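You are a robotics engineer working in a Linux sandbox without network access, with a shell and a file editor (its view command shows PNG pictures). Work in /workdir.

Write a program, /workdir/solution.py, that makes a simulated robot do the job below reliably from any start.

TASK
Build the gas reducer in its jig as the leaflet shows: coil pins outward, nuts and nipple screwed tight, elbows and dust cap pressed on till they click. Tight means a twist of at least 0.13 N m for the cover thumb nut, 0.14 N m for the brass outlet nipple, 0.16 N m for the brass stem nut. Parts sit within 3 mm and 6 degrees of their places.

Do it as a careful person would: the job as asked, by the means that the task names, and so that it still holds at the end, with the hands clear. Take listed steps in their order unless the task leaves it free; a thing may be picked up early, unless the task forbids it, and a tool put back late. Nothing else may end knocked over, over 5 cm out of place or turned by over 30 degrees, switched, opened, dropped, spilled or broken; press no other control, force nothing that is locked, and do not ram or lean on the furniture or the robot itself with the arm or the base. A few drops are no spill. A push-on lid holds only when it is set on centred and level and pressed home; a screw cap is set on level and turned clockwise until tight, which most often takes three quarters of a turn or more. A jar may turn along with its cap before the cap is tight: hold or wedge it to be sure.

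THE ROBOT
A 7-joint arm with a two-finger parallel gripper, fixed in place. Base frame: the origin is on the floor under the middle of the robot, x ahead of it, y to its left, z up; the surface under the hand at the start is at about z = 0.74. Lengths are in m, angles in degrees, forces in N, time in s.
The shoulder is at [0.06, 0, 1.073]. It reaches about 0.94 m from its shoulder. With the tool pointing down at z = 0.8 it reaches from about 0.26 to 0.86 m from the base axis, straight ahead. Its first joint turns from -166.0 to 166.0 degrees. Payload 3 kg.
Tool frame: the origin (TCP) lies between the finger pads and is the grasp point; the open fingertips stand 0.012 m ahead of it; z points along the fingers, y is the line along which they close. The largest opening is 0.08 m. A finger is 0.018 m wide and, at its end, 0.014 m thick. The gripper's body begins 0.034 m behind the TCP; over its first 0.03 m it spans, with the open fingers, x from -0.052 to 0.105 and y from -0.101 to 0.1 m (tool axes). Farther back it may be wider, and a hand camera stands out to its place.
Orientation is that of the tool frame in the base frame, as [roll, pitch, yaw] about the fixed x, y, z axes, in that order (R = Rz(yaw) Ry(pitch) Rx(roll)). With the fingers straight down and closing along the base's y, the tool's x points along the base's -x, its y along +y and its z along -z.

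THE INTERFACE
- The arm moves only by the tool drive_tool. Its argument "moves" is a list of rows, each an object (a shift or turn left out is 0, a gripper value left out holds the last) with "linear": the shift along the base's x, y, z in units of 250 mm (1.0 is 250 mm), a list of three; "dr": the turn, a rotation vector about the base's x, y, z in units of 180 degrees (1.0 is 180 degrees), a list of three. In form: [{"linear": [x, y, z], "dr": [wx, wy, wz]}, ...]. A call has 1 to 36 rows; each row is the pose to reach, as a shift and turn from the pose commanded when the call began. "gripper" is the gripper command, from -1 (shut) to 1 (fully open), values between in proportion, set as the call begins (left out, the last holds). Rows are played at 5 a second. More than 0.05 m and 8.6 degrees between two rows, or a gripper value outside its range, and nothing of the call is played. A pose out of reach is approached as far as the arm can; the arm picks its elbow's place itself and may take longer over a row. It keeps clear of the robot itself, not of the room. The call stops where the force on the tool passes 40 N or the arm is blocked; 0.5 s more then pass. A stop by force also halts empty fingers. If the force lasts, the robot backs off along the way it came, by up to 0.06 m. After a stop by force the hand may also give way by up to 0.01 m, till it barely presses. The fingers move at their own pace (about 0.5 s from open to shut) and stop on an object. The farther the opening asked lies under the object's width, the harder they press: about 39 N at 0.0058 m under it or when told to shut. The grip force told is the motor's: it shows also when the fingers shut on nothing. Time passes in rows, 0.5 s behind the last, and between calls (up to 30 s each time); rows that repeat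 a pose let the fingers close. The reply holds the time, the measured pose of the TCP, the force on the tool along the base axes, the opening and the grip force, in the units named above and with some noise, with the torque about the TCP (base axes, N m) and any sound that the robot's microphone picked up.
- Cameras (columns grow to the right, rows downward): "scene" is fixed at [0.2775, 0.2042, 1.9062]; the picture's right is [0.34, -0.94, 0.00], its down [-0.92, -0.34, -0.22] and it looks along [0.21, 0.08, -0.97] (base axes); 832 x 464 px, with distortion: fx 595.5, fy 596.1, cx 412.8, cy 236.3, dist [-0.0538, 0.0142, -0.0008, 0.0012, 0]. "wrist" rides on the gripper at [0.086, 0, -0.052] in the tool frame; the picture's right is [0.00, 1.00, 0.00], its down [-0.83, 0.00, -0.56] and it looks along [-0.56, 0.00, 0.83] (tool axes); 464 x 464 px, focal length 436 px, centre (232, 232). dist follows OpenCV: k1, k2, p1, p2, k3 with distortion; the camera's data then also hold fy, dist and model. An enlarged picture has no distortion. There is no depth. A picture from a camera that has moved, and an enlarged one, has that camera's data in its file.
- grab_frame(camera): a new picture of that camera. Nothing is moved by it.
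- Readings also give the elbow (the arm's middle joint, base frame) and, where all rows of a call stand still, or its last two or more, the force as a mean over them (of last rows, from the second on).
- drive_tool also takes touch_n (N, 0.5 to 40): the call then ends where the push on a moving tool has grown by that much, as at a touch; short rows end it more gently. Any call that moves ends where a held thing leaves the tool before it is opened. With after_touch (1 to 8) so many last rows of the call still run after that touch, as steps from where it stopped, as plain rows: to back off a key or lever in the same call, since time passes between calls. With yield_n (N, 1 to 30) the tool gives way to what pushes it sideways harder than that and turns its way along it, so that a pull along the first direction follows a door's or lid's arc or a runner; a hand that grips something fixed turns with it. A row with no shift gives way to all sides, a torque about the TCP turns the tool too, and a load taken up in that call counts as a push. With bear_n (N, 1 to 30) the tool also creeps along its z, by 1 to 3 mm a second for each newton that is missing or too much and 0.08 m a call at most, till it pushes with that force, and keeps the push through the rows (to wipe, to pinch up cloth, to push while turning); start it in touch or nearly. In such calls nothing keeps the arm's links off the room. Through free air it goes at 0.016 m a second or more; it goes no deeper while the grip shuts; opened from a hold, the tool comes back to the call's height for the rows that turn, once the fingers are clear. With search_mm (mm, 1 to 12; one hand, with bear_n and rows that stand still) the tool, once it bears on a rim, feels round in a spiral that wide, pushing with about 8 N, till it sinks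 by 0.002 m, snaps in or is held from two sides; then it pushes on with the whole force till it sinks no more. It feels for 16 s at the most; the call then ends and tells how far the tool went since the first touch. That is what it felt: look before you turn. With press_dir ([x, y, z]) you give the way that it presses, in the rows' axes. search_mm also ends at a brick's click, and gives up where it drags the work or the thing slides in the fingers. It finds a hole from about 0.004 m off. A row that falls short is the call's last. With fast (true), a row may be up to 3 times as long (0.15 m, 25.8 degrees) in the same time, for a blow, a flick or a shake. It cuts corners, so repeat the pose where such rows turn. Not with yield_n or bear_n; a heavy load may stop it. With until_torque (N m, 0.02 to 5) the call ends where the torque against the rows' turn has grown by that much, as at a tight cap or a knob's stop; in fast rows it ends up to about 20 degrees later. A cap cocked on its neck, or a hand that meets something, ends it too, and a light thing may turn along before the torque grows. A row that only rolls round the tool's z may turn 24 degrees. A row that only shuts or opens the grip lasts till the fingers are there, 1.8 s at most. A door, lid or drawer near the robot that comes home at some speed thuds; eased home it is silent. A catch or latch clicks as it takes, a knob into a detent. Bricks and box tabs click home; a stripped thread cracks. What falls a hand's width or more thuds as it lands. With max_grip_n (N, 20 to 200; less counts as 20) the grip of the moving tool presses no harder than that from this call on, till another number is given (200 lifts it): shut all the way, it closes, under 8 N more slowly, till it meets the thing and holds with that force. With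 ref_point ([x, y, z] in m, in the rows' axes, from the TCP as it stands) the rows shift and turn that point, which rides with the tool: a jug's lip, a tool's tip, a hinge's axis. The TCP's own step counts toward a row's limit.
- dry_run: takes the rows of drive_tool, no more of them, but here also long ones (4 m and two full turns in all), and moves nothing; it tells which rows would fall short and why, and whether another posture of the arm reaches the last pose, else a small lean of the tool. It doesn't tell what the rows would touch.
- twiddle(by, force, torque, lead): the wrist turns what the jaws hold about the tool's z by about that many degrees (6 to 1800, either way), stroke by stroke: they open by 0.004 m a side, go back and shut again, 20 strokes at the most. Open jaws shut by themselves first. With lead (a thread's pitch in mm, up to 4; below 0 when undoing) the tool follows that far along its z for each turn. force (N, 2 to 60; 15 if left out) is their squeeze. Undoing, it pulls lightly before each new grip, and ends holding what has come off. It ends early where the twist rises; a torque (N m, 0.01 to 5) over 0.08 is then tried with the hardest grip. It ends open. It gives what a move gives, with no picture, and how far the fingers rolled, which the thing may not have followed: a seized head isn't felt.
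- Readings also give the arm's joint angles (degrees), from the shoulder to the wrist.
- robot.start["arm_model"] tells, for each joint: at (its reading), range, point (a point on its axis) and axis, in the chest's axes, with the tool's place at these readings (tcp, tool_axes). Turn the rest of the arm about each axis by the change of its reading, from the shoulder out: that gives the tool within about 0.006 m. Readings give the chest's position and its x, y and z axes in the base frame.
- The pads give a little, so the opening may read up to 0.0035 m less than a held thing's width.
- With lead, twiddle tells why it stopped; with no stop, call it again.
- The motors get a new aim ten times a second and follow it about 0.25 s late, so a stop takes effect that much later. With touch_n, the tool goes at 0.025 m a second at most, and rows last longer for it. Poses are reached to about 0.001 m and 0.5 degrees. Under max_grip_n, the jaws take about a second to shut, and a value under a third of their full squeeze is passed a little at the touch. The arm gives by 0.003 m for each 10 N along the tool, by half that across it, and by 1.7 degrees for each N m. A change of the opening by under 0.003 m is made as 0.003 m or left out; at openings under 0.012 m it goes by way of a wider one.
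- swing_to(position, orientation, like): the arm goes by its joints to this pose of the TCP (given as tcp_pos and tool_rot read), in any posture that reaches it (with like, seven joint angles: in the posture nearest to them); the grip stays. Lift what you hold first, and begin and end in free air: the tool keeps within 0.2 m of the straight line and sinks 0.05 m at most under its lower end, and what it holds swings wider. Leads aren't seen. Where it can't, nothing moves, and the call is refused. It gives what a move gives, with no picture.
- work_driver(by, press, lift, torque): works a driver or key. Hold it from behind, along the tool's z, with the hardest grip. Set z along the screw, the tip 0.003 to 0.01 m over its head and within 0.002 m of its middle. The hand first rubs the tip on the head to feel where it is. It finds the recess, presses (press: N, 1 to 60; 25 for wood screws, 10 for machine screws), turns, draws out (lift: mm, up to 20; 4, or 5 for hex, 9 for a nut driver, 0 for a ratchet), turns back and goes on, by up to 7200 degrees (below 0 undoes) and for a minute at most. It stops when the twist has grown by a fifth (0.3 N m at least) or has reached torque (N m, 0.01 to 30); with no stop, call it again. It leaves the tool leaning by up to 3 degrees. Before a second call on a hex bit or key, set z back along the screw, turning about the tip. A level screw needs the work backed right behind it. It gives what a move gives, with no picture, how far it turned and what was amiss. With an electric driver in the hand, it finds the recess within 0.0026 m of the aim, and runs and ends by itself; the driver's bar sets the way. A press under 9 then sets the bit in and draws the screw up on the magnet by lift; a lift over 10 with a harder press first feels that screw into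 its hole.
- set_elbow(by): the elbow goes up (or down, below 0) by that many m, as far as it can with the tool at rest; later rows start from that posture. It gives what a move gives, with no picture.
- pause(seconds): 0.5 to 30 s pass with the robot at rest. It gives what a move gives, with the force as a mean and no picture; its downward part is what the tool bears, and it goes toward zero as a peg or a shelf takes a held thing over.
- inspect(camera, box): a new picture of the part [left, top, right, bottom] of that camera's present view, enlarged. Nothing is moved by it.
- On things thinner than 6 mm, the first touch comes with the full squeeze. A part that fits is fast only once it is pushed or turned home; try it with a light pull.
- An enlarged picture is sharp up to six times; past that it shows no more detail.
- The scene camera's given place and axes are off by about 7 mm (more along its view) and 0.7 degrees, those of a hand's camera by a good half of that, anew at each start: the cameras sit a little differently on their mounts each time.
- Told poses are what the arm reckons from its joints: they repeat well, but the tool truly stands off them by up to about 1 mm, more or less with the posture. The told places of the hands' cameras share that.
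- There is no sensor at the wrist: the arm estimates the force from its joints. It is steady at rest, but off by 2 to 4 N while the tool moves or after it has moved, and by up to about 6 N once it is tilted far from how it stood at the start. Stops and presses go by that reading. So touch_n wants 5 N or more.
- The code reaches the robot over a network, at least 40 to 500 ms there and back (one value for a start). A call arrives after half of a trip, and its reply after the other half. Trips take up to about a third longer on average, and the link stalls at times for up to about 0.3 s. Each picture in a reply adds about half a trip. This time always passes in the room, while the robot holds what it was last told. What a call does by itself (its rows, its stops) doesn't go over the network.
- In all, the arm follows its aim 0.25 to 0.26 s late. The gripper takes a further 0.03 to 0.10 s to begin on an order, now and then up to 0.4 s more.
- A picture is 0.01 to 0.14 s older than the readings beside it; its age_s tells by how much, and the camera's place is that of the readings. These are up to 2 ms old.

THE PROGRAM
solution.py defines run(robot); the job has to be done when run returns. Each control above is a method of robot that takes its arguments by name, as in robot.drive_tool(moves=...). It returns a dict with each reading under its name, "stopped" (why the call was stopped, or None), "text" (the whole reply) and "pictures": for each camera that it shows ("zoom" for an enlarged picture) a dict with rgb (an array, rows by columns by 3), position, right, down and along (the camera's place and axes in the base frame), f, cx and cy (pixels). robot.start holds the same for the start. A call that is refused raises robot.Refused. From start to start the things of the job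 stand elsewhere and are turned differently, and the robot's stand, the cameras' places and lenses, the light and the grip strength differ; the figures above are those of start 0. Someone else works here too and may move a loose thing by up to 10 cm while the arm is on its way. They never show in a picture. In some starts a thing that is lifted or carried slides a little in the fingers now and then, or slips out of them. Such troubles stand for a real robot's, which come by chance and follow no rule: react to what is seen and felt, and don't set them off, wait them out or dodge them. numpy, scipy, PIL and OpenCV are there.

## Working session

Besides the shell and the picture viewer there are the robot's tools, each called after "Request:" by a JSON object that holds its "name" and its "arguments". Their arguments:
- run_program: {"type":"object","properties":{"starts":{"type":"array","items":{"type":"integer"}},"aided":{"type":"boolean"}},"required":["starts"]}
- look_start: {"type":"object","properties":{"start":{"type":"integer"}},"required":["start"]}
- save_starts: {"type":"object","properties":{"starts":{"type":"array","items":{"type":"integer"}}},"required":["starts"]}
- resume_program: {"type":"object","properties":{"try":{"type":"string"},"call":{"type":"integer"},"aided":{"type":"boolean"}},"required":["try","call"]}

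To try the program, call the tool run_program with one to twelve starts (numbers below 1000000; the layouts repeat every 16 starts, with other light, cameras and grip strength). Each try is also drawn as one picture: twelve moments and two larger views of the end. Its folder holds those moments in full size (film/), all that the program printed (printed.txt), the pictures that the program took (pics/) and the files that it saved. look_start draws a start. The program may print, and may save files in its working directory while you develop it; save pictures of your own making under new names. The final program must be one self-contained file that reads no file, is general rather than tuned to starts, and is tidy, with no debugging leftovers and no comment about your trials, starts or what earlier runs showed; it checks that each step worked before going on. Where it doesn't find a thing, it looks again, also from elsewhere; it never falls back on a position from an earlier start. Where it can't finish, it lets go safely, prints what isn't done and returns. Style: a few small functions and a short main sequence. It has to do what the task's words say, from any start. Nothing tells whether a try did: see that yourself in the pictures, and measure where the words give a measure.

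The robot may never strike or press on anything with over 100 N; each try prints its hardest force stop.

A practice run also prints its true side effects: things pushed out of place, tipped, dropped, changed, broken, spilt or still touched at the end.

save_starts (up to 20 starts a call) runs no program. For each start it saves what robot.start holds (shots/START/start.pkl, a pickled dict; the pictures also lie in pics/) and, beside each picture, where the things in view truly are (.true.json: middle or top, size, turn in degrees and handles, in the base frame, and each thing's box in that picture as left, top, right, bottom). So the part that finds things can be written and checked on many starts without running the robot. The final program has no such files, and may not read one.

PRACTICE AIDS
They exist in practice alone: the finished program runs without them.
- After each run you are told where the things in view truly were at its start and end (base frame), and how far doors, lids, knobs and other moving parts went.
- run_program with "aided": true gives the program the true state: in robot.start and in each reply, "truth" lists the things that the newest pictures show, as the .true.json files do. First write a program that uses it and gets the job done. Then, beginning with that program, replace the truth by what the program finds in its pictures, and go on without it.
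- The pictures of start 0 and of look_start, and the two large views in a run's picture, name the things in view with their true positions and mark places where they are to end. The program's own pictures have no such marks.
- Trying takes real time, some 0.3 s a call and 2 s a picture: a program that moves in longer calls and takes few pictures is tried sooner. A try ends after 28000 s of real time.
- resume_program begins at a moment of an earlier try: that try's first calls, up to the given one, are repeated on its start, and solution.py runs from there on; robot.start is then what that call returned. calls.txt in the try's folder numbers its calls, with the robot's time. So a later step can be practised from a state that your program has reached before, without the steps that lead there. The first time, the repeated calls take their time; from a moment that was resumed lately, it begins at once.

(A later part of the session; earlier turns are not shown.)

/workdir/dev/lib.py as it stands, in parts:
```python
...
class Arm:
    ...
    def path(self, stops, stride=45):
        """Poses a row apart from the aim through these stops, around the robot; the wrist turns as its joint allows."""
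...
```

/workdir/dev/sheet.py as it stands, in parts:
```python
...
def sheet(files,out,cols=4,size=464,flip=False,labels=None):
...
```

```bash
cd /workdir; grep -v "^ rec" runs/017_start7/log.txt | cut -c1-300 | grep -v "touch_n': 8} t.* gap [0-9.]* 0.[0-3] j.*\] $" | grep -v "gripper': -1.0" | sed -e 's/; the commanded pose is.*//' -e "s/'press_dir': \[0, 0, -1\]//" | head -150
```

```text
   m1 d [ 0.52 -1.75  0.06] [-0.    0.   -1.26] match 0.23
calib [-3.59  2.83 -0.73 -0.06 -0.05  0.13  2.46  3.76 10.29  0.05  0.13  0.03] 0.42179725187461
   m2 d [-0.21 -0.09  0.01] [ 0.  -0.  -0.7] match 0.58
survey 149.6 missing ['strainer'] extra [] weak [('elbow', 0.22)]
== plan narrow spring True t 149.6 # 73 at [ 563. -344.  748.] tilt 0 tool [89.  0. -0.] -> [600. -31. 763.] [90.  0.  0.] w 13.5 e 0.0 cpu 0.2
   m21 look d [6.2 0.6 0. ] match 0.00
Trying again, since the narrow spring is not where it was.
== plan narrow spring True t 166.8 # 83 at [ 558. -293.  748.] tilt 0 tool [84. -0. -0.] -> [600. -31. 763.] [90.  0.  0.] w 13.5 e 0.0 cpu 0.2
   m23 look d [0.3 0.2 0. ] match 0.49
   m24 hand d [-0.4  0.4 -0.6] [-0.4  0.1  0.1] drift [-0.2 -0.1 -0.3] matches [0.52 0.41 0.34 0.37]
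    #93 drive {'touch_n': 8} t 187.9 [600.5 -31.2 778.6] F [-0.7, -1.2, 4.4] gap 13.1 21.0 j [-29  33  23 126 -29  26 -73] 
  lowered True off [ 0.6  0.1 -0.4] z 23.6
   m25 check d [ 0.2 -0.6  0.1] [-0.3  0.5  0.1] drift [-0.2 -0.2 -0.2] matches [0.43 0.48 0.48 0.35]
== plan valve seat True t 191.8 # 98 at [ 441. -385.  748.] tilt 0 tool [84. -0.  0.] -> [600.  31. 764.] [90.  0.  0.] w 16 e 1.2 cpu 0.5
   m26 look d [ 0.4  0.2 -0. ] match 0.80
   m27 hand d [0.  0.3 0. ] [-0.4  0.3  0. ] drift [ 0.   0.1 -0. ] matches [0.53 0.78 0.79 0.76]
    #107 drive {'touch_n': 8} t 210.8 [600.3  31.  791.7] F [1.6, -0.1, 0.1] gap 15.0 20.8 j [-25  31  26 127 -28  28 -67] stopped in row 4: TOUCH
    #108 drive {'bear_n': 8, 'search_mm': 3, } t 216.3 [599.5  32.7 785.6] F [1.0, -1.7, 1.1] gap 15.0 20.5 j [-24  32  25 127 -29  27 -66] the tool went since the first touch: [-0.0012, 0.0016, 0.0] | stopped in row 3: the force on the tool passed its limit at 40 N (the readi
  lowered True off [-0.6  1.5  0.6] z 25.4
   m28 check d [-1.1  0.1  1.3] [-0.1  0.2  0. ] drift [-0.9  0.6 -0.6] matches [0.48 0.69 0.81 0.83]
== plan lever False t 220.2 # 112 at [727.  54. 745.] tilt 0 NO WAY
== rough [50.  0.  0.] w 37 e 3.7
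   m29 look d [-0.1  0.3  0. ] match 0.50
    #120 drive {'touch_n': 8} t 235.5 [442.2 385.5 754. ] F [-0.4, -3.0, 6.0] gap 11.2 20.8 j [ 22  36  20 125 -30  24   6] 
== plan lever True t 241.2 # 126 at [441. 382. 745.] tilt 0 tool [60. 12.  0.] -> [600.  -1. 781.] [-90.  12.  -0.] w 11.2 e 5.5 cpu 0.1
   m31 look d [-0.1  0.3  0. ] match 0.46
   m32 hand d [-1.5  0.2 -1.7] [0.5 0.1 1. ] drift [ 1.  -0.3  0.9] matches [0.28 0.39 0.46 0.39]
    #136 drive {'touch_n': 8} t 263.9 [600.  -11.8 796.1] F [0.7, -2.1, 0.9] gap 11.2 20.8 j [ -6  27   4 127  23  27  66] stopped in row 7: TOUCH
  lowered True off [ 0.1 -0.2  1.2] z 43.2
   m33 check d [-0.3  0.4 -0.1] [ 0.3  0.6 -0.1] drift [ 1.  -0.5  0.4] matches [0.41 0.46 0.44 0.47]
== plan gasket True t 267.8 # 141 at [474. 220. 752.] tilt 0 tool [86.  0.  0.] -> [600.  -1. 800.] [90.  0.  0.] w 10.5 e 0.0 cpu 0.1
   m34 look d [-0.   0.6 -0. ] match 0.50
   m35 hand d [ 0.5 -0.3 -3.6] [-1.6 -1.4 -0.4] drift [-0.6 -0.1 -0.8] matches [0.21 0.39 0.55 0.57]
    #151 drive {'touch_n': 8} t 289.1 [662.4   0.2 808.9] F [1.0, -0.6, 1.4] gap 10.6 20.9 j [-18  34  18 116 -21  32 -75] stopped in row 6: TOUCH
  lowered True off [-0.1  0.5  7.4] z 67.9
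   m36 check d [-1.8  0.5  7. ] [ 2.7  2.8 -0.6] drift [-1.1  0.2 -0.5] matches [0.37 0.49 0.73 0.75]
   m37 check d [-1.7  0.   2.5] [ 0.   0.1 -0.3] drift [-0.2  1.3 -0.1] matches [0.3  0.39 0.78 0.83]
   m38 check d [-0.9  0.4  1.4] [-0.6 -0.4 -0.5] drift [0.7 1.  0.3] matches [0.34 0.46 0.72 0.44]
== plan diaphragm True t 305.9 # 160 at [675. 241. 747.] tilt 0 tool [21. -0.  0.] -> [600.  -1. 797.] [45.  0.  0.] w 13 e 1.0 cpu 0.2
   m39 look d [0.2 0.5 0. ] match 0.66
   m40 hand d [ 0.3 -0.2  0.2] [ 0.1  0.5 -0.4] drift [-0.7  0.5 -1. ] matches [0.08 0.41 0.45 0.45]
    #169 drive {'touch_n': 8} t 325.4 [600.2  -0.7 826.3] F [-0.1, -0.3, 2.0] gap 12.2 20.7 j [-22  24  20 129 -16  29 -34] stopped in row 4: TOUCH
    #170 drive {'bear_n': 8, 'search_mm': 3, } t 330.9 [601.    0.2 813.4] F [1.3, -0.1, 0.4] gap 12.2 20.9 j [-20  26  19 128 -18  28 -32] the tool went since the first touch: [0.0007, 0.0009, -0.013] | stopped in row 3: it sank and bears again, or is held from two sides; the
  lowered True off [ 0.9  0.5 -0.1] z 57.4
   m41 check d [-0.1 -0.7  0.9] [ 0.3  0.1 -0.1] drift [-1.2  0.4 -0.4] matches [0.33 0.59 0.72 0.71]
== plan wide spring True t 335.4 # 175 at [ 451. -337.  749.] tilt 0 tool [73. -0. -0.] -> [600.  -1. 800.] [75.  0.  0.] w 18.8 e 0.0 cpu 0.2
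   m42 look d [ 0.1  0.2 -0. ] match 0.47
   m43 hand d [-0.2 -0.1 -0.3] [-0.   0.1  0.4] drift [0. 0. 0.] matches [0.   0.46 0.39 0.46]
    #184 drive {'touch_n': 8} t 356.6 [600.3  -1.  817. ] F [0.1, -0.6, 2.8] gap 18.6 20.6 j [-22  26  20 129 -18  28 -63] stopped in row 7: TOUCH
  lowered True off [0.4 0.  0.6] z 61.0
   m44 check d [-0.3 -0.4 -0.3] [ 0.1 -0.4  0.2] drift [ 0.  -0.1  0. ] matches [0.   0.51 0.52 0.52]
== plan cover True t 360.9 # 189 at [583. 426. 753.] tilt 0 tool [47. -0.  0.] -> [600.  -1. 799.] [45.  0.  0.] w 32 e 0.0 cpu 0.2
   m45 look d [0.2 0.6 0. ] match 0.57
   m46 hand d [0.  0.5 0.1] [-0.1 -0.2 -0. ] drift [-0.6  0.8 -0.8] matches [0.19 0.46 0.49 0.32]
    #198 drive {'touch_n': 8} t 381.8 [600.2  -0.3 828.2] F [0.3, 3.3, 1.8] gap 31.7 20.8 j [-14  23  13 129 -11  30 -37] 
  lowered True off [0.5 0.7 0.3] z 59.5
   m47 check d [ 0.4 -0.3  0.2] [-0.  -0.5 -0.3] drift [-1.1  0.2 -0.4] matches [0.34 0.46 0.5  0.46]
== plan thumb nut True t 386.5 # 203 at [ 595. -452.  747.] tilt 0 tool [-9. -0.  0.] -> [653.  52. 806.] [-15.   0.  -0.] w 20 e 0.0 cpu 0.2
   m48 look d [ 0.4 -0.2 -0. ] match 0.72
   m49 hand d [-0.1 -2.5 -0.1] [ 0.1  0.  -0. ] drift [-0.1  1.5 -0.1] matches [0.5  0.59 0.62 0.63]
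    #213 drive {'touch_n': 8} t 408.7 [653.9  54.1 829.9] F [1.4, -2.3, 3.2] gap 19.2 20.8 j [  2  29   3 117  -2  34  22] stopped in row 4: TOUCH
    #214 drive {'bear_n': 8, 'search_mm': 3, } t 414.1 [652.   53.6 829.4] F [-0.5, -2.6, 3.7] gap 19.2 21.2 j [  3  29   2 118  -2  33  22] the tool went since the first touch: [-0.0017, -0.0005, -0.0003] | stopped in row 3: it sank and bears again, or is held from two sides;
  lowered True off [-1.7 -0.6  2.3] z 68.7
    #215 twidd {'by': 1800, 'force': 15, 'torque': 0.2, 'lead': 1.0} t 481.7 [652.8  52.2 826.6] F [1.5, -0.2, 0.2] gap 31.4 0.1 j [ 28  32 -22 117  20  35 118] fingers rolled: 1190.0 | strokes: 8
    #216 twidd {'by': 1800, 'force': 15, 'torque': 0.2, 'lead': 1.0} t 555.7 [653.   51.9 826.6] F [0.5, 0.7, -0.4] gap 30.7 0.0 j [ 12  29  -7 117   6  33  40] fingers rolled: 1046.0 | strokes: 8 | stopped: the twist at the wrist rose to the torque asked for
   m50 check d [-0.6 -0.3 -0.5] [ 0.5 -0.5 -0. ] drift [ 0.2 -0.5  0.1] matches [0.47 0.64 0.65 0.63]
== plan thumb nut True t 560.3 # 221 at [ 505. -344.  747.] tilt 0 tool [-3.  0. -0.] -> [547. -54. 806.] [-0.  0. -0.] w 20 e 0.0 cpu 0.2
   m51 look d [0.6 0.3 0. ] match 0.72
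   m52 hand d [-0.2 -0.6 -0.2] [ 0.3 -0.2 -0. ] drift [ 0.3 -0.2  0.3] matches [0.46 0.63 0.6  0.58]
    #230 drive {'touch_n': 8} t 578.1 [546.4 -53.1 830.5] F [0.3, -0.2, 0.4] gap 18.9 21.0 j [ -4  16  -2 139   1  25  -7] stopped in row 4: TOUCH
    #231 drive {'bear_n': 8, 'search_mm': 3, } t 584.7 [548.9 -52.2 829. ] F [1.9, -1.7, -0.5] gap 18.6 21.0 j [ -4  17  -2 139   2  25  -4] the tool went since the first touch: [0.0027, 0.0009, -0.0015] | stopped in row 3: it sank and bears again, or is held from two sides; t
  lowered True off [2.6 0.9 1.3] z 67.9
    #232 twidd {'by': 1800, 'force': 15, 'torque': 0.2, 'lead': 1.0} t 652.6 [546.3 -52.9 826.1] F [0.7, -1.9, 0.5] gap 30.1 0.1 j [ 30  21 -33 138  27  26 119] fingers rolled: 1220.0 | strokes: 8
    #233 twidd {'by': 1800, 'force': 15, 'torque': 0.2, 'lead': 1.0} t 724.1 [546.4 -53.2 824.9] F [1.3, -0.5, 0.1] gap 29.1 0.0 j [ -5  17  -1 140   3  23 -30] fingers rolled: 943.0 | strokes: 8 | stopped: the twist at the wrist rose to the torque asked for
   m53 check d [0.4 0.1 0.2] [ 1.3 -0.6  0. ] drift [-0.3 -0.5 -0.3] matches [0.43 0.62 0.65 0.66]
== plan thumb nut True t 728.8 # 238 at [400.   5. 747.] tilt 0 tool [24. -0.  0.] -> [653. -54. 806.] [30.  0. -0.] w 20 e 0.1 cpu 0.2
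   m54 look d [-0.1  0.2  0. ] match 0.69
   m55 hand d [-0.1  0.3 -0.1] [ 0.1 -0.   0. ] drift [0.2 0.  0.2] matches [0.52 0.63 0.64 0.37]
    #247 drive {'touch_n': 8} t 744.6 [652.4 -53.3 831.2] F [1.7, -1.3, 0.4] gap 19.2 20.8 j [ -1  29  -4 117   4  34 -38] stopped in row 4: TOUCH
    #248 drive {'bear_n': 8, 'search_mm': 3, } t 756.2 [652.2 -55.3 828.4] F [1.7, -1.0, 0.9] gap 18.9 20.9 j [ -1  29  -5 118   4  33 -35] the tool went since the first touch: [-0.0003, -0.002, -0.0027] | stopped in row 3: it sank and bears again, or is held from two sides; t
  lowered True off [-0.2 -1.6  0.4] z 66.9
    #249 twidd {'by': 1800, 'force': 15, 'torque': 0.2, 'lead': 1.0} t 824.3 [652.  -55.5 824.3] F [1.2, -1.2, -0.1] gap 30.1 0.0 j [ 28  35 -34 116  31  38 119] fingers rolled: 1250.0 | strokes: 8
    #250 twidd {'by': 1800, 'force': 15, 'torque': 0.2, 'lead': 1.0} t 896.5 [651.6 -55.5 823. ] F [0.0, -1.2, -0.2] gap 29.1 0.0 j [ -8  30   2 117  -4  33 -27] fingers rolled: 959.0 | strokes: 8 | stopped: the twist at the wrist rose to the torque asked for
   m56 check d [ 1.9 -1.8 -1.1] [1.  0.1 0.1] drift [ 0.  -0.5 -0. ] matches [0.18 0.61 0.7  0.67]
   m57 check d [ 2.4 -0.2 -2. ] [-0.2  0.6  0. ] drift [0.3 0.9 0.3] matches [0.4  0.57 0.66 0.64]
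   m58 check d [-0.8 -2.5 -0.8] [ 0.1 -0.4 -0. ] drift [ 0. -0. -0.] matches [0.   0.67 0.67 0.46]
== plan thumb nut True t 912.6 # 260 at [652. -56. 811.] tilt 0 tool [111.  -0.  -0.] -> [653. -54. 806.] [105.  -0.   0.] w 20 e 0.1 cpu 0.2
   m59 look d [-0.4  0.8  0. ] match 0.59
    #267 drive {} t 926.4 [652.6 -54.4 844.6] F [0.7, -2.1, 0.3] gap 0.0 16.6 j [ -22   28   16  117  -12   36 -102] stopped in row 3: the held thing left the tool
Trying again, since the part slipped out of the fingers.
== plan thumb nut True t 1043.3 # 343 at [374. -63. 747.] tilt 0 tool [81. -0.  0.] -> [653. -54. 806.] [75.  0.  0.] w 20 e 0.7 cpu 0.2
   m67 look d [ 0.3  0.3 -0. ] match 0.72
   m68 hand d [0.  0.2 0. ] [-0.  -0.1 -0. ] drift [-0.4  0.7 -0.5] matches [0.23 0.69 0.68 0.36]
    #353 drive {'touch_n': 8} t 1061.6 [652.9 -54.  840.3] F [-0.7, -1.6, 2.0] gap 18.2 21.0 j [-16  28  10 117  -9  35 -74] stopped in row 3: TOUCH
    #354 drive {'bear_n': 8, 'search_mm': 3, } t 1078.7 [652.4 -51.3 839.7] F [-2.9, -1.8, 8.0] gap 18.2 20.6 j [-16  28  11 117  -9  36 -74] the tool went since the first touch: [-0.0005, 0.0027, -0.0003]
  lowered False off [-0.7  2.6 12.4] z 78.9
   m69 hand d [-0.4  0.1 -0.5] [-0.2 -0.1 -0. ] drift [-0.3  0.8 -0.3] matches [0.24 0.68 0.68 0.36]
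    #358 drive {'touch_n': 8} t 1083.5 [653.1 -51.7 837.1] F [1.5, 0.3, 0.0] gap 18.2 21.1 j [-15  28  10 117  -9  35 -73] stopped in row 3: TOUCH
    #359 drive {'bear_n': 8, 'search_mm': 3, } t 1100.8 [652.8 -49.2 835.7] F [-0.5, -1.8, 6.5] gap 18.2 20.9 j [-15  29  11 117 -10  35 -73] the tool went since the first touch: [-0.0004, 0.0023, 0.0]
  lowered False off [-0.2  5.   8.9] z 75.3
   m70 hand d [-0.7 -0.3 -3.5] [-0.1 -0.7  0. ] drift [-0.2  0.2 -0.2] matches [0.2  0.14 0.69 0.69]
    #363 drive {'touch_n': 8} t 1105.6 [652.9 -52.2 836. ] F [0.8, 0.2, 0.7] gap 18.2 21.3 j [-15  29  10 117 -10  35 -73] stopped in row 3: TOUCH
    #364 drive {'bear_n': 8, 'search_mm': 3, } t 1122.7 [652.1 -51.7 836. ] F [6.2, -0.5, 7.0] gap 18.2 20.3 j [-15  28  10 118 -11  35 -72] the tool went since the first touch: [-0.0013, 0.0007, 0.0]
  lowered False off [-0.4  2.9 12.6] z 79.1
Trying again, since the thumb nut does not go in.
    #367 drive {'touch_n': 8} t 1129.8 [593.  366.3 756.5] F [1.4, -1.4, 1.8] gap 18.2 20.9 j [ 29  45   6 101  -7  35  24] 
== plan thumb nut True t 1135.4 # 373 at [593. 365. 747.] tilt 0 tool [99. -0.  0.] -> [653. -54. 806.] [105.   0.   0.] w 20 e 0.0 cpu 0.2
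   m72 look d [-0.   0.2 -0. ] match 0.68
   m73 hand d [ 0.3 -0.   0.4] [ 0.2 -0.7  0. ] drift [-0.5  0.3 -0.7] matches [0.29 0.67 0.67 0.35]
    #382 drive {'touch_n': 8} t 1153.7 [653.1 -53.4 839.7] F [1.2, 0.6, -1.1] gap 18.2 21.9 j [ -18   28   13  117  -13   36 -100] stopped in row 3: TOUCH
    #383 drive {'bear_n': 8, 'search_mm': 3, } t 1171.0 [653.4 -49.5 839.4] F [-2.0, -1.0, 8.5] gap 18.2 21.1 j [-18  28  13 117 -13  36 -98] the tool went since the first touch: [0.0001, 0.0036, -0.0001]
  lowered False off [ 0.7  3.9 11.4] z 77.8
   m74 hand d [-0.9  0.5 -1.1] [-0.2 -0.7 -0. ] drift [-0.3  0.3 -0.4] matches [0.22 0.68 0.68 0.62]
    #387 drive {'touch_n': 8} t 1176.1 [654.7 -53.4 837.7] F [0.2, -1.0, -0.6] gap 18.2 20.7 j [ -18   29   13  117  -14   35 -100] stopped in row 3: TOUCH
    #388 drive {'bear_n': 8, 'search_mm': 3, } t 1193.4 [655.1 -49.6 835.8] F [-2.4, -1.3, 10.1] gap 18.2 21.0 j [-18  29  14 117 -14  35 -99] the tool went since the first touch: [0.0003, 0.0038, 0.0]
  lowered False off [1.8 4.6 8.9] z 75.3
   m75 hand d [-1.  -0.7 -3. ] [-0.1 -0.7  0. ] drift [-0.2  0.5 -0.2] matches [0.26 0.14 0.68 0.7 ]
    #392 drive {'touch_n': 8} t 1198.3 [654.3 -53.9 836. ] F [0.3, -0.1, 1.8] gap 18.2 20.8 j [-18  29  13 117 -15  34 -98] stopped in row 3: TOUCH
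    #393 drive {'bear_n': 8, 'search_mm': 3, } t 1215.6 [654.5 -50.9 835.8] F [-0.5, -1.2, 7.8] gap 18.2 20.8 j [-17  29  13 117 -15  35 -96] the tool went since the first touch: [0.0006, 0.0036, 0.0]
  lowered False off [ 1.7  4.3 11.8] z 78.3
Trying again, since the thumb nut does not go in.
    #396 drive {'touch_n': 8} t 1223.0 [592.4 365.6 756.6] F [1.4, -0.8, 0.2] gap 18.2 21.5 j [ 29  45   5 101  -5  37  22] 
== rough [40. -0.  0.] w 23 e 2.3
   m77 look d [-0.   0.2  0. ] match 0.66
    #409 drive {'touch_n': 8} t 1242.3 [594.  365.4 752.7] F [1.5, -1.7, 0.9] gap 19.5 21.0 j [ 30  45   4 102  -5  33  22] stopped in row 6: TOUCH
== plan thumb nut True t 1248.1 # 415 at [594. 365. 747.] tilt 0 tool [105.  -0.  -0.] -> [653. -54. 806.] [105.   0.   0.] w 20 e 0.0 cpu 0.2
   m79 look d [-0.   0.6  0. ] match 0.70
   m80 hand d [ 0.  -0.2  0. ] [ 0.1 -0.3  0. ] drift [-0.5  0.2 -0.7] matches [0.28 0.65 0.65 0.63]
    #424 drive {'touch_n': 8} t 1266.9 [652.8 -53.8 839.8] F [2.5, -0.2, -1.6] gap 19.2 21.2 j [ -16   28   10  117   -9   35 -103] stopped in row 3: TOUCH
    #425 drive {'bear_n': 8, 'search_mm': 3, } t 1284.2 [652.3 -57.2 836.5] F [4.3, -1.1, 6.9] gap 19.2 20.8 j [ -16   28   11  118  -10   34 -103] the tool went since the first touch: [-0.0006, -0.0033, -0.0025]
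  lowered False off [-0.4 -3.9  8.4] z 74.9
   m81 hand d [ 0.3 -0.2 -4.4] [ 0.1  0.1 -0. ] drift [-0.4  0.5 -0.5] matches [0.28 0.16 0.73 0.7 ]
    #429 drive {'touch_n': 8} t 1289.3 [653.2 -53.5 835.9] F [0.3, -1.0, -0.3] gap 19.2 21.0 j [ -16   29   11  117  -10   34 -104] stopped in row 3: TOUCH
    #430 drive {'bear_n': 8, 'search_mm': 3, } t 1306.6 [650.1 -51.  835.6] F [0.5, -6.2, 7.7] gap 19.2 20.9 j [ -17   28   12  118  -10   34 -102] the tool went since the first touch: [-0.0024, 0.0026, -0.0002]
  lowered False off [-2.5  2.1 11.8] z 78.3
   m82 hand d [-0.7  0.5 -0.9] [ 0.1 -0.1  0. ] drift [-0.6  0.5 -0.8] matches [0.24 0.71 0.68 0.62]
    #434 drive {'touch_n': 8} t 1311.7 [653.3 -50.9 835.6] F [-1.7, -1.5, 3.1] gap 19.2 21.0 j [ -16   29   12  117  -11   35 -103] stopped in row 3: TOUCH
    #435 drive {'bear_n': 8, 'search_mm': 3, } t 1328.7 [653.4 -47.5 835.7] F [-2.8, -3.2, 7.6] gap 19.2 20.5 j [ -16   29   12  117  -11   35 -102] the tool went since the first touch: [0.0001, 0.0034, 0.0]
  lowered False off [ 0.1  6.  12.9] z 79.4
Trying again, since the thumb nut does not go in.
    #438 drive {'touch_n': 8} t 1336.6 [594.8 366.1 756.3] F [-0.2, -2.1, 0.8] gap 19.2 21.2 j [ 29  45   5 102  -6  34   8] stopped in row 6: TOUCH
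== plan thumb nut True t 1342.1 # 444 at [594. 365. 747.] tilt 0 tool [93. -0. -0.] -> [653. -54. 806.] [90.  0.  0.] w 20 e 0.0 cpu 0.2
   m84 look d [0.1 0.6 0. ] match 0.67
   m85 hand d [0.  0.2 0.1] [ 0.1 -0.3 -0. ] drift [-0.3 -0.1 -0.4] matches [0.26 0.69 0.68 0.38]
    #453 drive {'touch_n': 8} t 1360.9 [653.7 -53.3 839.7] F [0.2, -0.4, 0.6] gap 18.2 21.7 j [-12  28   7 117  -7  35 -90] stopped in row 3: TOUCH
    #454 drive {'bear_n': 8, 'search_mm': 3, } t 1378.0 [653.2 -50.3 839.6] F [-3.6, -3.7, 8.7] gap 18.2 21.0 j [-13  28   8 117  -8  36 -90] the tool went since the first touch: [-0.0004, 0.0031, -0.0001]
  lowered False off [ 0.3  3.1 12. ] z 78.4
   m86 hand d [-0.4 -0.1 -0.5] [-0.  -0.4 -0. ] drift [ 0. -0.  0.] matches [0.2  0.7  0.71 0.37]
    #458 drive {'touch_n': 8} t 1383.0 [653.6 -51.3 837.4] F [0.4, -0.9, 0.3] gap 18.2 20.9 j [-13  28   8 117  -8  35 -89] stopped in row 3: TOUCH
    #459 drive {'bear_n': 8, 'search_mm': 3, } t 1400.2 [653.  -47.8 836.9] F [-4.6, 1.1, 8.8] gap 18.2 20.8 j [-13  28   8 117  -8  35 -88] the tool went since the first touch: [-0.0005, 0.0035, 0.0]
```

```bash
cd /workdir; cat runs/017_start7/printed.txt | head -20; ls runs/017_start7/film; cat dev/sheet.py; cd runs/017_start7; python ../../dev/sheet.py /tmp/s.png 3 464 m050.jpg m053.jpg m056.jpg m057.jpg m058.jpg m059.jpg; cat ../../shots/7/pics/000_scene.true.json | head -c 1500
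```

```text
00_0s.png
01_40s.png
02_96s.png
03_141s.png
04_199s.png
05_278s.png
06_395s.png
07_897s.png
08_1233s.png
09_1451s.png
10_1749s.png
11_1950s.png
import sys,cv2,numpy as np
def sheet(files,out,cols=4,size=464,flip=False,labels=None):
    ims=[]
    for n,f in enumerate(files):
        im=cv2.imread(f) if isinstance(f,str) else f
        if im is None: im=np.zeros((size,size,3),np.uint8)
        s=size/max(im.shape[:2]); im=cv2.resize(im,None,fx=s,fy=s,interpolation=cv2.INTER_AREA if s<1 else cv2.INTER_CUBIC)
        if flip: im=im[::-1,::-1]
        c=np.zeros((size,size,3),np.uint8); c[:im.shape[0],:im.shape[1]]=im[:size,:size]
        t=labels[n] if labels else (f.split('/')[-1][:-4] if isinstance(f,str) else str(n))
        cv2.putText(c,t,(3,14),0,.5,(0,255,255),1); ims.append(c)
    while len(ims)%cols: ims.append(np.zeros_like(ims[0]))
    cv2.imwrite(out,np.vstack([np.hstack(ims[i:i+cols]) for i in range(0,len(ims),cols)]))
if __name__=='__main__':
    sheet(sys.argv[4:],sys.argv[1],int(sys.argv[2]),int(sys.argv[3]))
{"time_s": 0.0, "things": [{"name": "brass valve seat", "centre": [0.442, -0.384, 0.749], "size": [0.016, 0.016, 0.018], "yaw": 114.0, "tilt": 0, "foot_top_z": [0.74, 0.758], "box": [603, 344, 612, 353]}, {"name": "narrow lever spring", "centre": [0.563, -0.344, 0.749], "size": [0.014, 0.014, 0.018], "yaw": 103.0, "tilt": 0, "foot_top_z": [0.74, 0.758], "box": [590, 279, 600, 287]}, {"name": "rocker lever", "centre": [0.727, 0.054, 0.746], "size": [0.08, 0.026, 0.012], "yaw": 81.0, "tilt": 0, "foot_top_z": [0.74, 0.752], "box": [394, 158, 432, 177]}, {"name": "lugged cover gasket", "centre": [0.474, 0.221, 0.753], "size": [0.136, 0.136, 0.002], "yaw": -94.0, "tilt": 0, "foot_top_z": [0.752, 0.753], "box": [264, 229, 342, 304]}, {"name": "main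 diaphragm", "centre": [0.675, 0.242, 0.748], "size": [0.136, 0.136, 0.016], "yaw": -114.0, "tilt": 0, "foot_top_z": [0.74, 0.756], "box": [280, 136, 360, 211]}, {"name": "wide cover spring", "centre": [0.451, -0.336, 0.75], "size": [0.019, 0.019, 0.02], "yaw": 25.0, "tilt": 0, "foot_top_z": [0.74, 0.76], "box": [577, 333, 589, 344]}, {"name": "domed cover", "centre": [0.583, 0.427, 0.754], "size": [0.136, 0.136, 0.028], "yaw": 92.0, "tilt": 0, "foot_top_z": [0.74, 0.768], "box": [187, 164, 258, 229]}, {"name": "copper outlet washer", "centre": [0.635, -0.188, 0.77], "size": [0.025, 0.025, 0.002], "yaw": -92.0, "tilt": 0, "foot_top_z": [0.769, 0.771], "box": [517, 223, 530, 235]}, {"name": "gauze inlet strainer", "centre": [0.362, -0.215,
```

View /tmp/s.png

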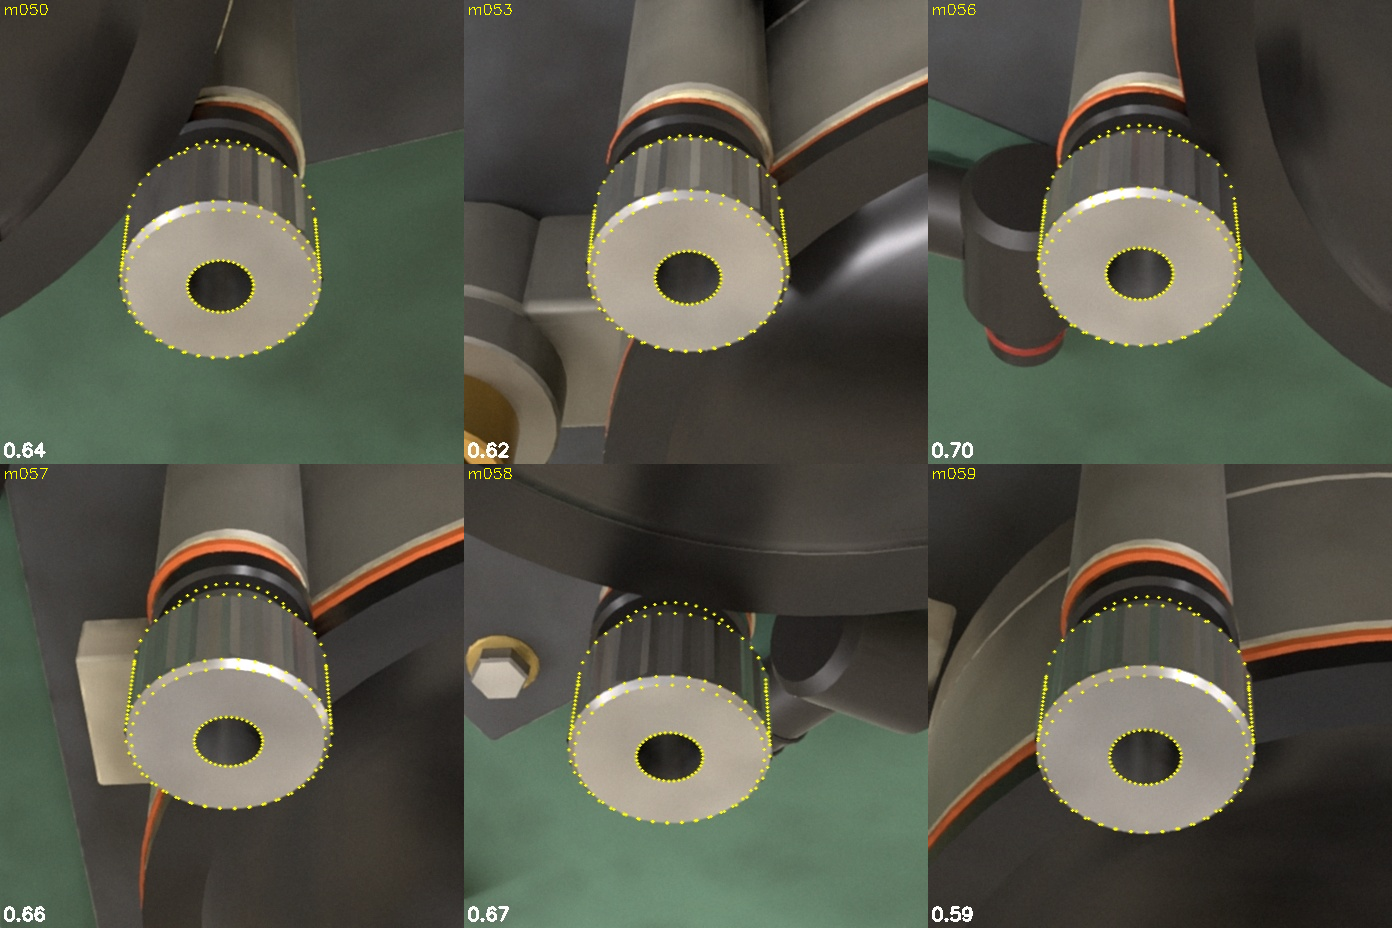

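```bash
cd /workdir; cat > /tmp/a.py <<'E'
import sys,pickle; sys.path.insert(0,'dev')
from lib import *
from sheet import sheet
pics=pickle.load(open('runs/017_start7/calib.pkl','rb'))
ims=[np.clip(p['rgb'][...,::-1]*1.5,0,255).astype(np.uint8) for p in pics]
sheet(ims,'/tmp/s.png',2,800)
E
python /tmp/a.py; python - <<'E'
import json
d=json.load(open('/workdir/shots/7/pics/000_scene.true.json'))
for t in d['things']: print(t['name'],t['centre'],t['size'],t['yaw'],t.get('foot_top_z'))
print([k for k in d])
E
```

```text
brass valve seat [0.442, -0.384, 0.749] [0.016, 0.016, 0.018] 114.0 [0.74, 0.758]
narrow lever spring [0.563, -0.344, 0.749] [0.014, 0.014, 0.018] 103.0 [0.74, 0.758]
rocker lever [0.727, 0.054, 0.746] [0.08, 0.026, 0.012] 81.0 [0.74, 0.752]
lugged cover gasket [0.474, 0.221, 0.753] [0.136, 0.136, 0.002] -94.0 [0.752, 0.753]
main diaphragm [0.675, 0.242, 0.748] [0.136, 0.136, 0.016] -114.0 [0.74, 0.756]
wide cover spring [0.451, -0.336, 0.75] [0.019, 0.019, 0.02] 25.0 [0.74, 0.76]
domed cover [0.583, 0.427, 0.754] [0.136, 0.136, 0.028] 92.0 [0.74, 0.768]
copper outlet washer [0.635, -0.188, 0.77] [0.025, 0.025, 0.002] -92.0 [0.769, 0.771]
gauze inlet strainer [0.362, -0.215, 0.755] [0.012, 0.012, 0.03] -92.0 [0.74, 0.77]
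blue reducer coil [0.443, -0.267, 0.76] [0.036, 0.051, 0.04] -131.0 [0.74, 0.779]
steel coil washer [0.634, -0.241, 0.77] [0.024, 0.024, 0.002] -92.0 [0.769, 0.771]
cover thumb nut [0.505, -0.343, 0.748] [0.02, 0.02, 0.016] -130.0 [0.74, 0.756]
cover thumb nut [0.4, 0.005, 0.748] [0.02, 0.02, 0.016] -106.0 [0.74, 0.756]
cover thumb nut [0.375, -0.063, 0.748] [0.02, 0.02, 0.016] -33.0 [0.74, 0.756]
cover thumb nut [0.596, -0.452, 0.748] [0.02, 0.02, 0.016] 35.0 [0.74, 0.756]
water elbow [0.713, -0.062, 0.75] [0.022, 0.047, 0.042] -21.0 [0.729, 0.77]
['time_s', 'things']
```

View /tmp/s.png

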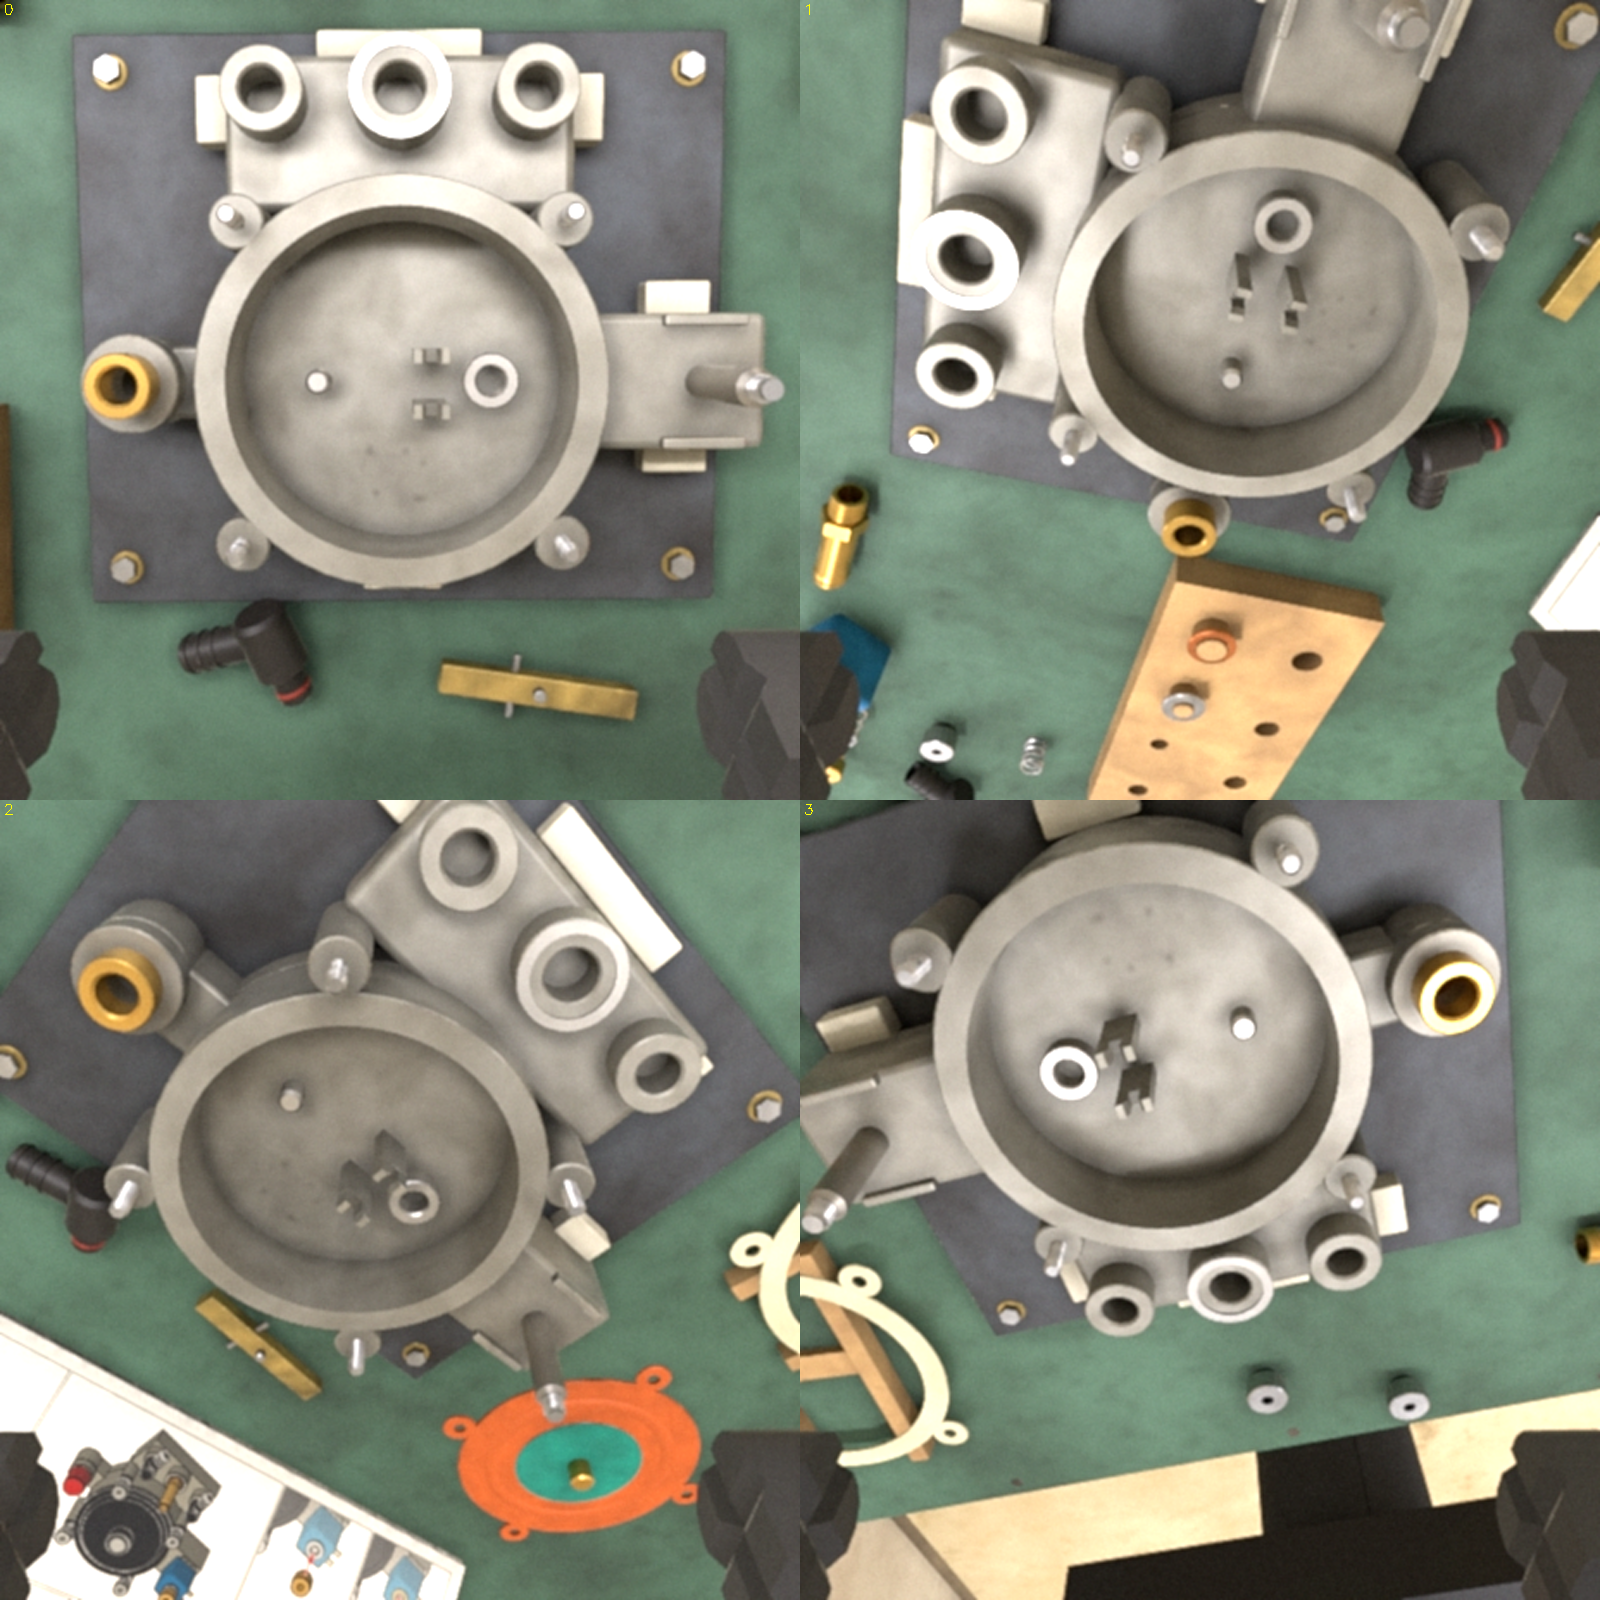

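```bash
cd /workdir; for d in runs/01[2-7]*; do echo -n "$d "; tail -1 $d/log.txt 2>/dev/null | cut -c1-60 | tr '\n' ' '; stat -c '%y' $d/log.txt | cut -c12-19; done; cd runs/017_start1; python ../../dev/sheet.py /tmp/s.png 3 464 m031.jpg m032.jpg m033.jpg m034.jpg m036.jpg m039.jpg; head -5 calls.txt; tail -3 calls.txt; ls -l --time-style=full-iso m0{21,31,50,51,54,63,64,86,87,96}.jpg | awk '{print $7,$9}'
```

```text
runs/012_start2 -55 640 [-32.4, 16.8, -25.4, 97.4, 6.2, 82.6, -4.7] 0 20:04:12
runs/012_start5 -55 640 [-0.9, 30.3, -66.1, 96.6, 24.4, 86.8, -17.3] 0 20:04:16
runs/012_start6 -55 640 [-11.6, 22.5, -50.7, 97.2, 15.4, 84.0, -11.3] 0 20:04:16
runs/012_start7 -55 640 [-56.1, 15.2, 1.2, 97.8, -0.2, 82.0, 0.2] 0 20:04:13
runs/013_start0  final [-102.09    0.06   85.51] 20:15:06
runs/014_start0 END real 2 cpu 0 robot 0 20:26:31
runs/014_start1 END real 1 cpu 0 robot 0 20:26:30
runs/014_start10 END real 2 cpu 0 robot 0 20:26:31
runs/014_start11 END real 3 cpu 0 robot 0 20:25:49
runs/014_start2 END real 2 cpu 0 robot 0 20:26:33
runs/014_start3 END real 2 cpu 0 robot 0 20:25:45
runs/014_start4 END real 2 cpu 0 robot 0 20:26:12
runs/014_start5 END real 2 cpu 0 robot 0 20:26:11
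runs/014_start6 END real 4 cpu 0 robot 0 20:25:49
runs/014_start7 END real 3 cpu 0 robot 0 20:25:47
runs/014_start8 END real 2 cpu 0 robot 0 20:26:10
runs/014_start9 END real 2 cpu 0 robot 0 20:26:09
runs/015_start5 END real 238 cpu 93 robot 194.7 20:31:07
runs/016_start0 END real 192 cpu 46 robot 154.2 20:40:43
runs/016_start1 END real 543 cpu 59 robot 418.0 20:46:33
runs/016_start3 END real 501 cpu 51 robot 405.0 20:45:51
runs/016_start5 END real 475 cpu 65 robot 404.5 20:45:25
runs/017_start0 END real 521 cpu 102 robot 339.1 21:17:53
runs/017_start1 END real 4501 cpu 169 robot 1622.5 22:24:13
runs/017_start7 END real 5229 cpu 192 robot 1950.2 22:36:21
1 0.1 s grab_frame
2 0.2 s grab_frame
3 2.8 s drive_tool
4 2.9 s grab_frame
5 5.4 s drive_tool
461 1619.9 s drive_tool
462 1621.0 s drive_tool
463 1622.5 s drive_tool
21:12:28.715691639 m021.jpg
21:14:00.923793578 m031.jpg
21:20:31.247946721 m050.jpg
21:29:42.653742149 m051.jpg
21:41:47.944967213 m054.jpg
22:00:58.858468129 m063.jpg
22:01:04.081947810 m064.jpg
22:06:27.857723043 m086.jpg
22:14:08.496345916 m087.jpg
22:23:27.419309481 m096.jpg
```

View /tmp/s.png

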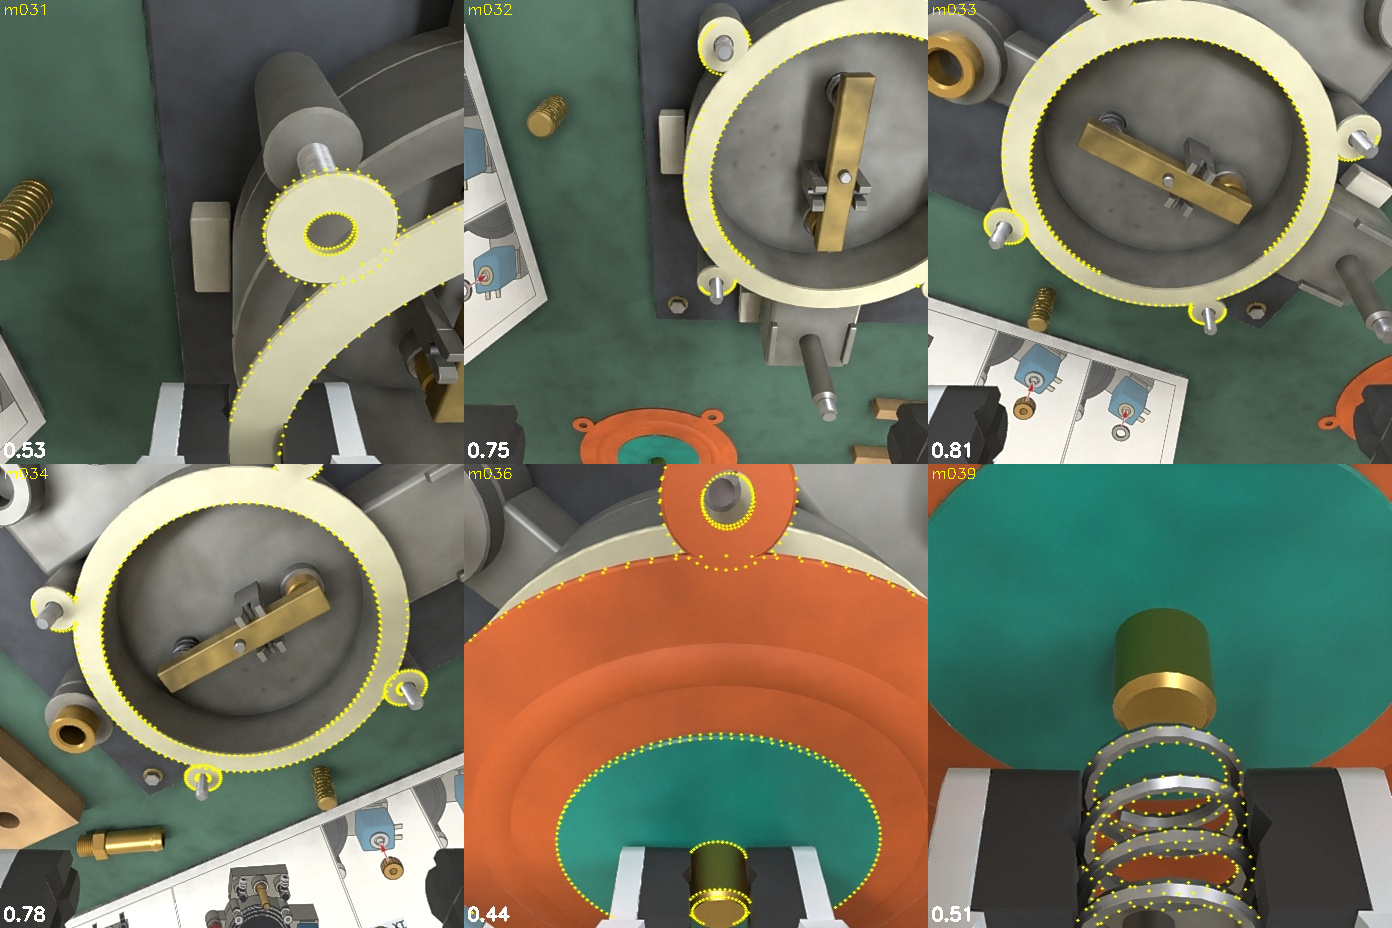

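```bash
cd /workdir; cat dev/tools.py; ls runs/017_start1/pics | head -8; ls runs/017_start1/pics | wc -l; cat runs/017_start1/pics/$(ls runs/017_start1/pics | grep json | head -1); grep -n "inspect\|grab" runs/017_start1/calls.txt | sed -n '40,62p'
```

```text
import sys,pickle; sys.path.insert(0,'/workdir/dev')
from lib import *
from sheet import sheet
def mosaic_view(path,n=4,corr=np.eye(4)):
    d=pickle.load(open(path,'rb')); t=d['tiles']; c=dict(t[n+1]); c['cx']=c['cy']=232*n
    c['rgb']=np.vstack([np.hstack([t[j*n+i]['rgb'] for i in range(n)]) for j in range(n)]); return View(c,corr)
def overlay(view,shape,seen,s=1,gain=1.3,im=None,col=(0,255,255)):
    if im is None:
        im=np.clip(view.rgb[...,::-1]*gain,0,255).astype(np.uint8); im=cv2.resize(im,None,fx=s,fy=s,interpolation=cv2.INTER_CUBIC)
    p,t=view.visible(shape,seen)
    if len(p):
      for u in view.pixels(apply(seen,p)): cv2.circle(im,tuple(np.round(((u+.5)*s-.5)*8).astype(int)),9,col,-1,cv2.LINE_AA,3)
    return im
def dimfit(views,make,D,seen,spread,widths,free=None,sig=1.0,x0=None):
    """make(D)->shape (or list per view); seen(i,x)->pose in camera."""
    keys=[k for k in D if free is None or k in free]; D0=dict(D); n=len(spread)
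    x=np.zeros(n+len(keys)); 
    if x0 is not None: x[:n]=x0
    prior=np.diag(1/np.square(list(spread)+[sig]*len(keys)))
    cur=lambda x:{**D0,**{k:D0[k]+x[n+j] for j,k in enumerate(keys)}}
    for width in widths:
        terms=[]; shapes=[make(cur(x+d)) for d in 1e-3*np.eye(len(x))[n:]]; shape=make(cur(x))
        for i,v in enumerate(views):
            S=seen(i,x[:n]); eye=inv(S)[:3,3]; P,T=shape.edges(eye)
            m=edge_marks(v,shape,S,2.5*width)
            if not m: continue
            pts,pix,nor,off,w,sc=m
            keep=v.shows(v.pixels(apply(S,P))); keep[keep]=~shape.hides(P[keep],eye)
            mv=[v.pixels(apply(seen(i,x[:n]+d),pts))-pix for d in 1e-3*np.eye(n)]
            for sh in shapes:
                Q=sh.edges(eye)[0]
                mv.append(v.pixels(apply(S,Q[keep]))-pix if len(Q)==len(P) else 0*pix)
            terms.append((np.einsum('kni,ni->nk',mv,nor)/1e-3,off,w,max(.7,width*sc)))
        step=np.zeros(len(x))
        for _ in range(8):
            A,b,M=prior.copy(),-prior@x,[]
            for J,off,w,bl in terms:
                pull=w*np.exp(-.5*((off-(J@step)[:,None])/bl)**2); M.append(pull.max(1).mean())
                pull/=(pull.sum(1,keepdims=True)+.15)*(2*bl)**2
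                A+=J.T@(J*pull.sum(1,keepdims=True)); b+=J.T@(pull*off).sum(1)
            step=np.linalg.solve(A,b)
        x=x+step
    print('match',np.round(M,2),'x',np.round(x[:n],2))
    sd=np.sqrt(np.diag(np.linalg.inv(A)))[n:]
    print(', '.join(f'{k}={v:.2f}'+('?' if k in keys and sd[keys.index(k)]>.1 else '') for k,v in cur(x).items()))
    return x[:n],cur(x)
class FakeArm:
    gap=80
def load_bench(S,arm=None):
    if arm is None:
        arm=Arm.__new__(Arm); arm.pose=arm.aim=S['pose']; arm.joints=S['joints']; arm.gap=80; arm.mount=S['mount']; arm.reaches=lambda s:True
    arm.correction=S['corr']; b=Bench(arm); b.level,b.green,b.bare,b.clutter=S['level'],S['green'],S['bare'],S['clutter']
    b.fixtures={globals()[n]:p for n,p in S['fix'].items() if p is not None}
    b.things=[Thing(next(p for p in PARTS if p.name==n),*r) for n,*r in S['things']]
    return b
000_scene.json
000_scene.png
000_wrist.json
000_wrist.png
001_wrist.json
001_wrist.png
002_wrist.json
002_wrist.png
252
{"position": [0.1683, -0.0042, 1.9259], "right": [0.5193, -0.8546, 0.0], "down": [-0.8101, -0.4923, -0.3183], "along": [0.272, 0.1653, -0.948], "f": 595.5, "cx": 412.8, "cy": 236.3, "fy": 596.1, "dist": [-0.0538, 0.0142, -0.0008, 0.0012, 0], "model": "radial", "age_s": 0.027}67:67 130.1 s inspect
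69:69 135.6 s grab_frame
70:70 135.9 s inspect
72:72 139.2 s grab_frame
74:74 142.0 s grab_frame
75:75 142.3 s inspect
77:77 145.8 s grab_frame
82:82 156.8 s inspect
87:87 165.5 s inspect
93:93 173.6 s inspect
96:96 179.9 s inspect
102:102 189.4 s inspect
108:108 197.8 s inspect
111:111 202.8 s inspect
116:116 211.1 s inspect
122:122 219.0 s inspect
125:125 224.0 s inspect
130:130 232.3 s inspect
136:136 240.2 s inspect
138:138 245.7 s inspect
140:140 252.2 s inspect
143:143 259.5 s inspect
148:148 267.4 s inspect
```

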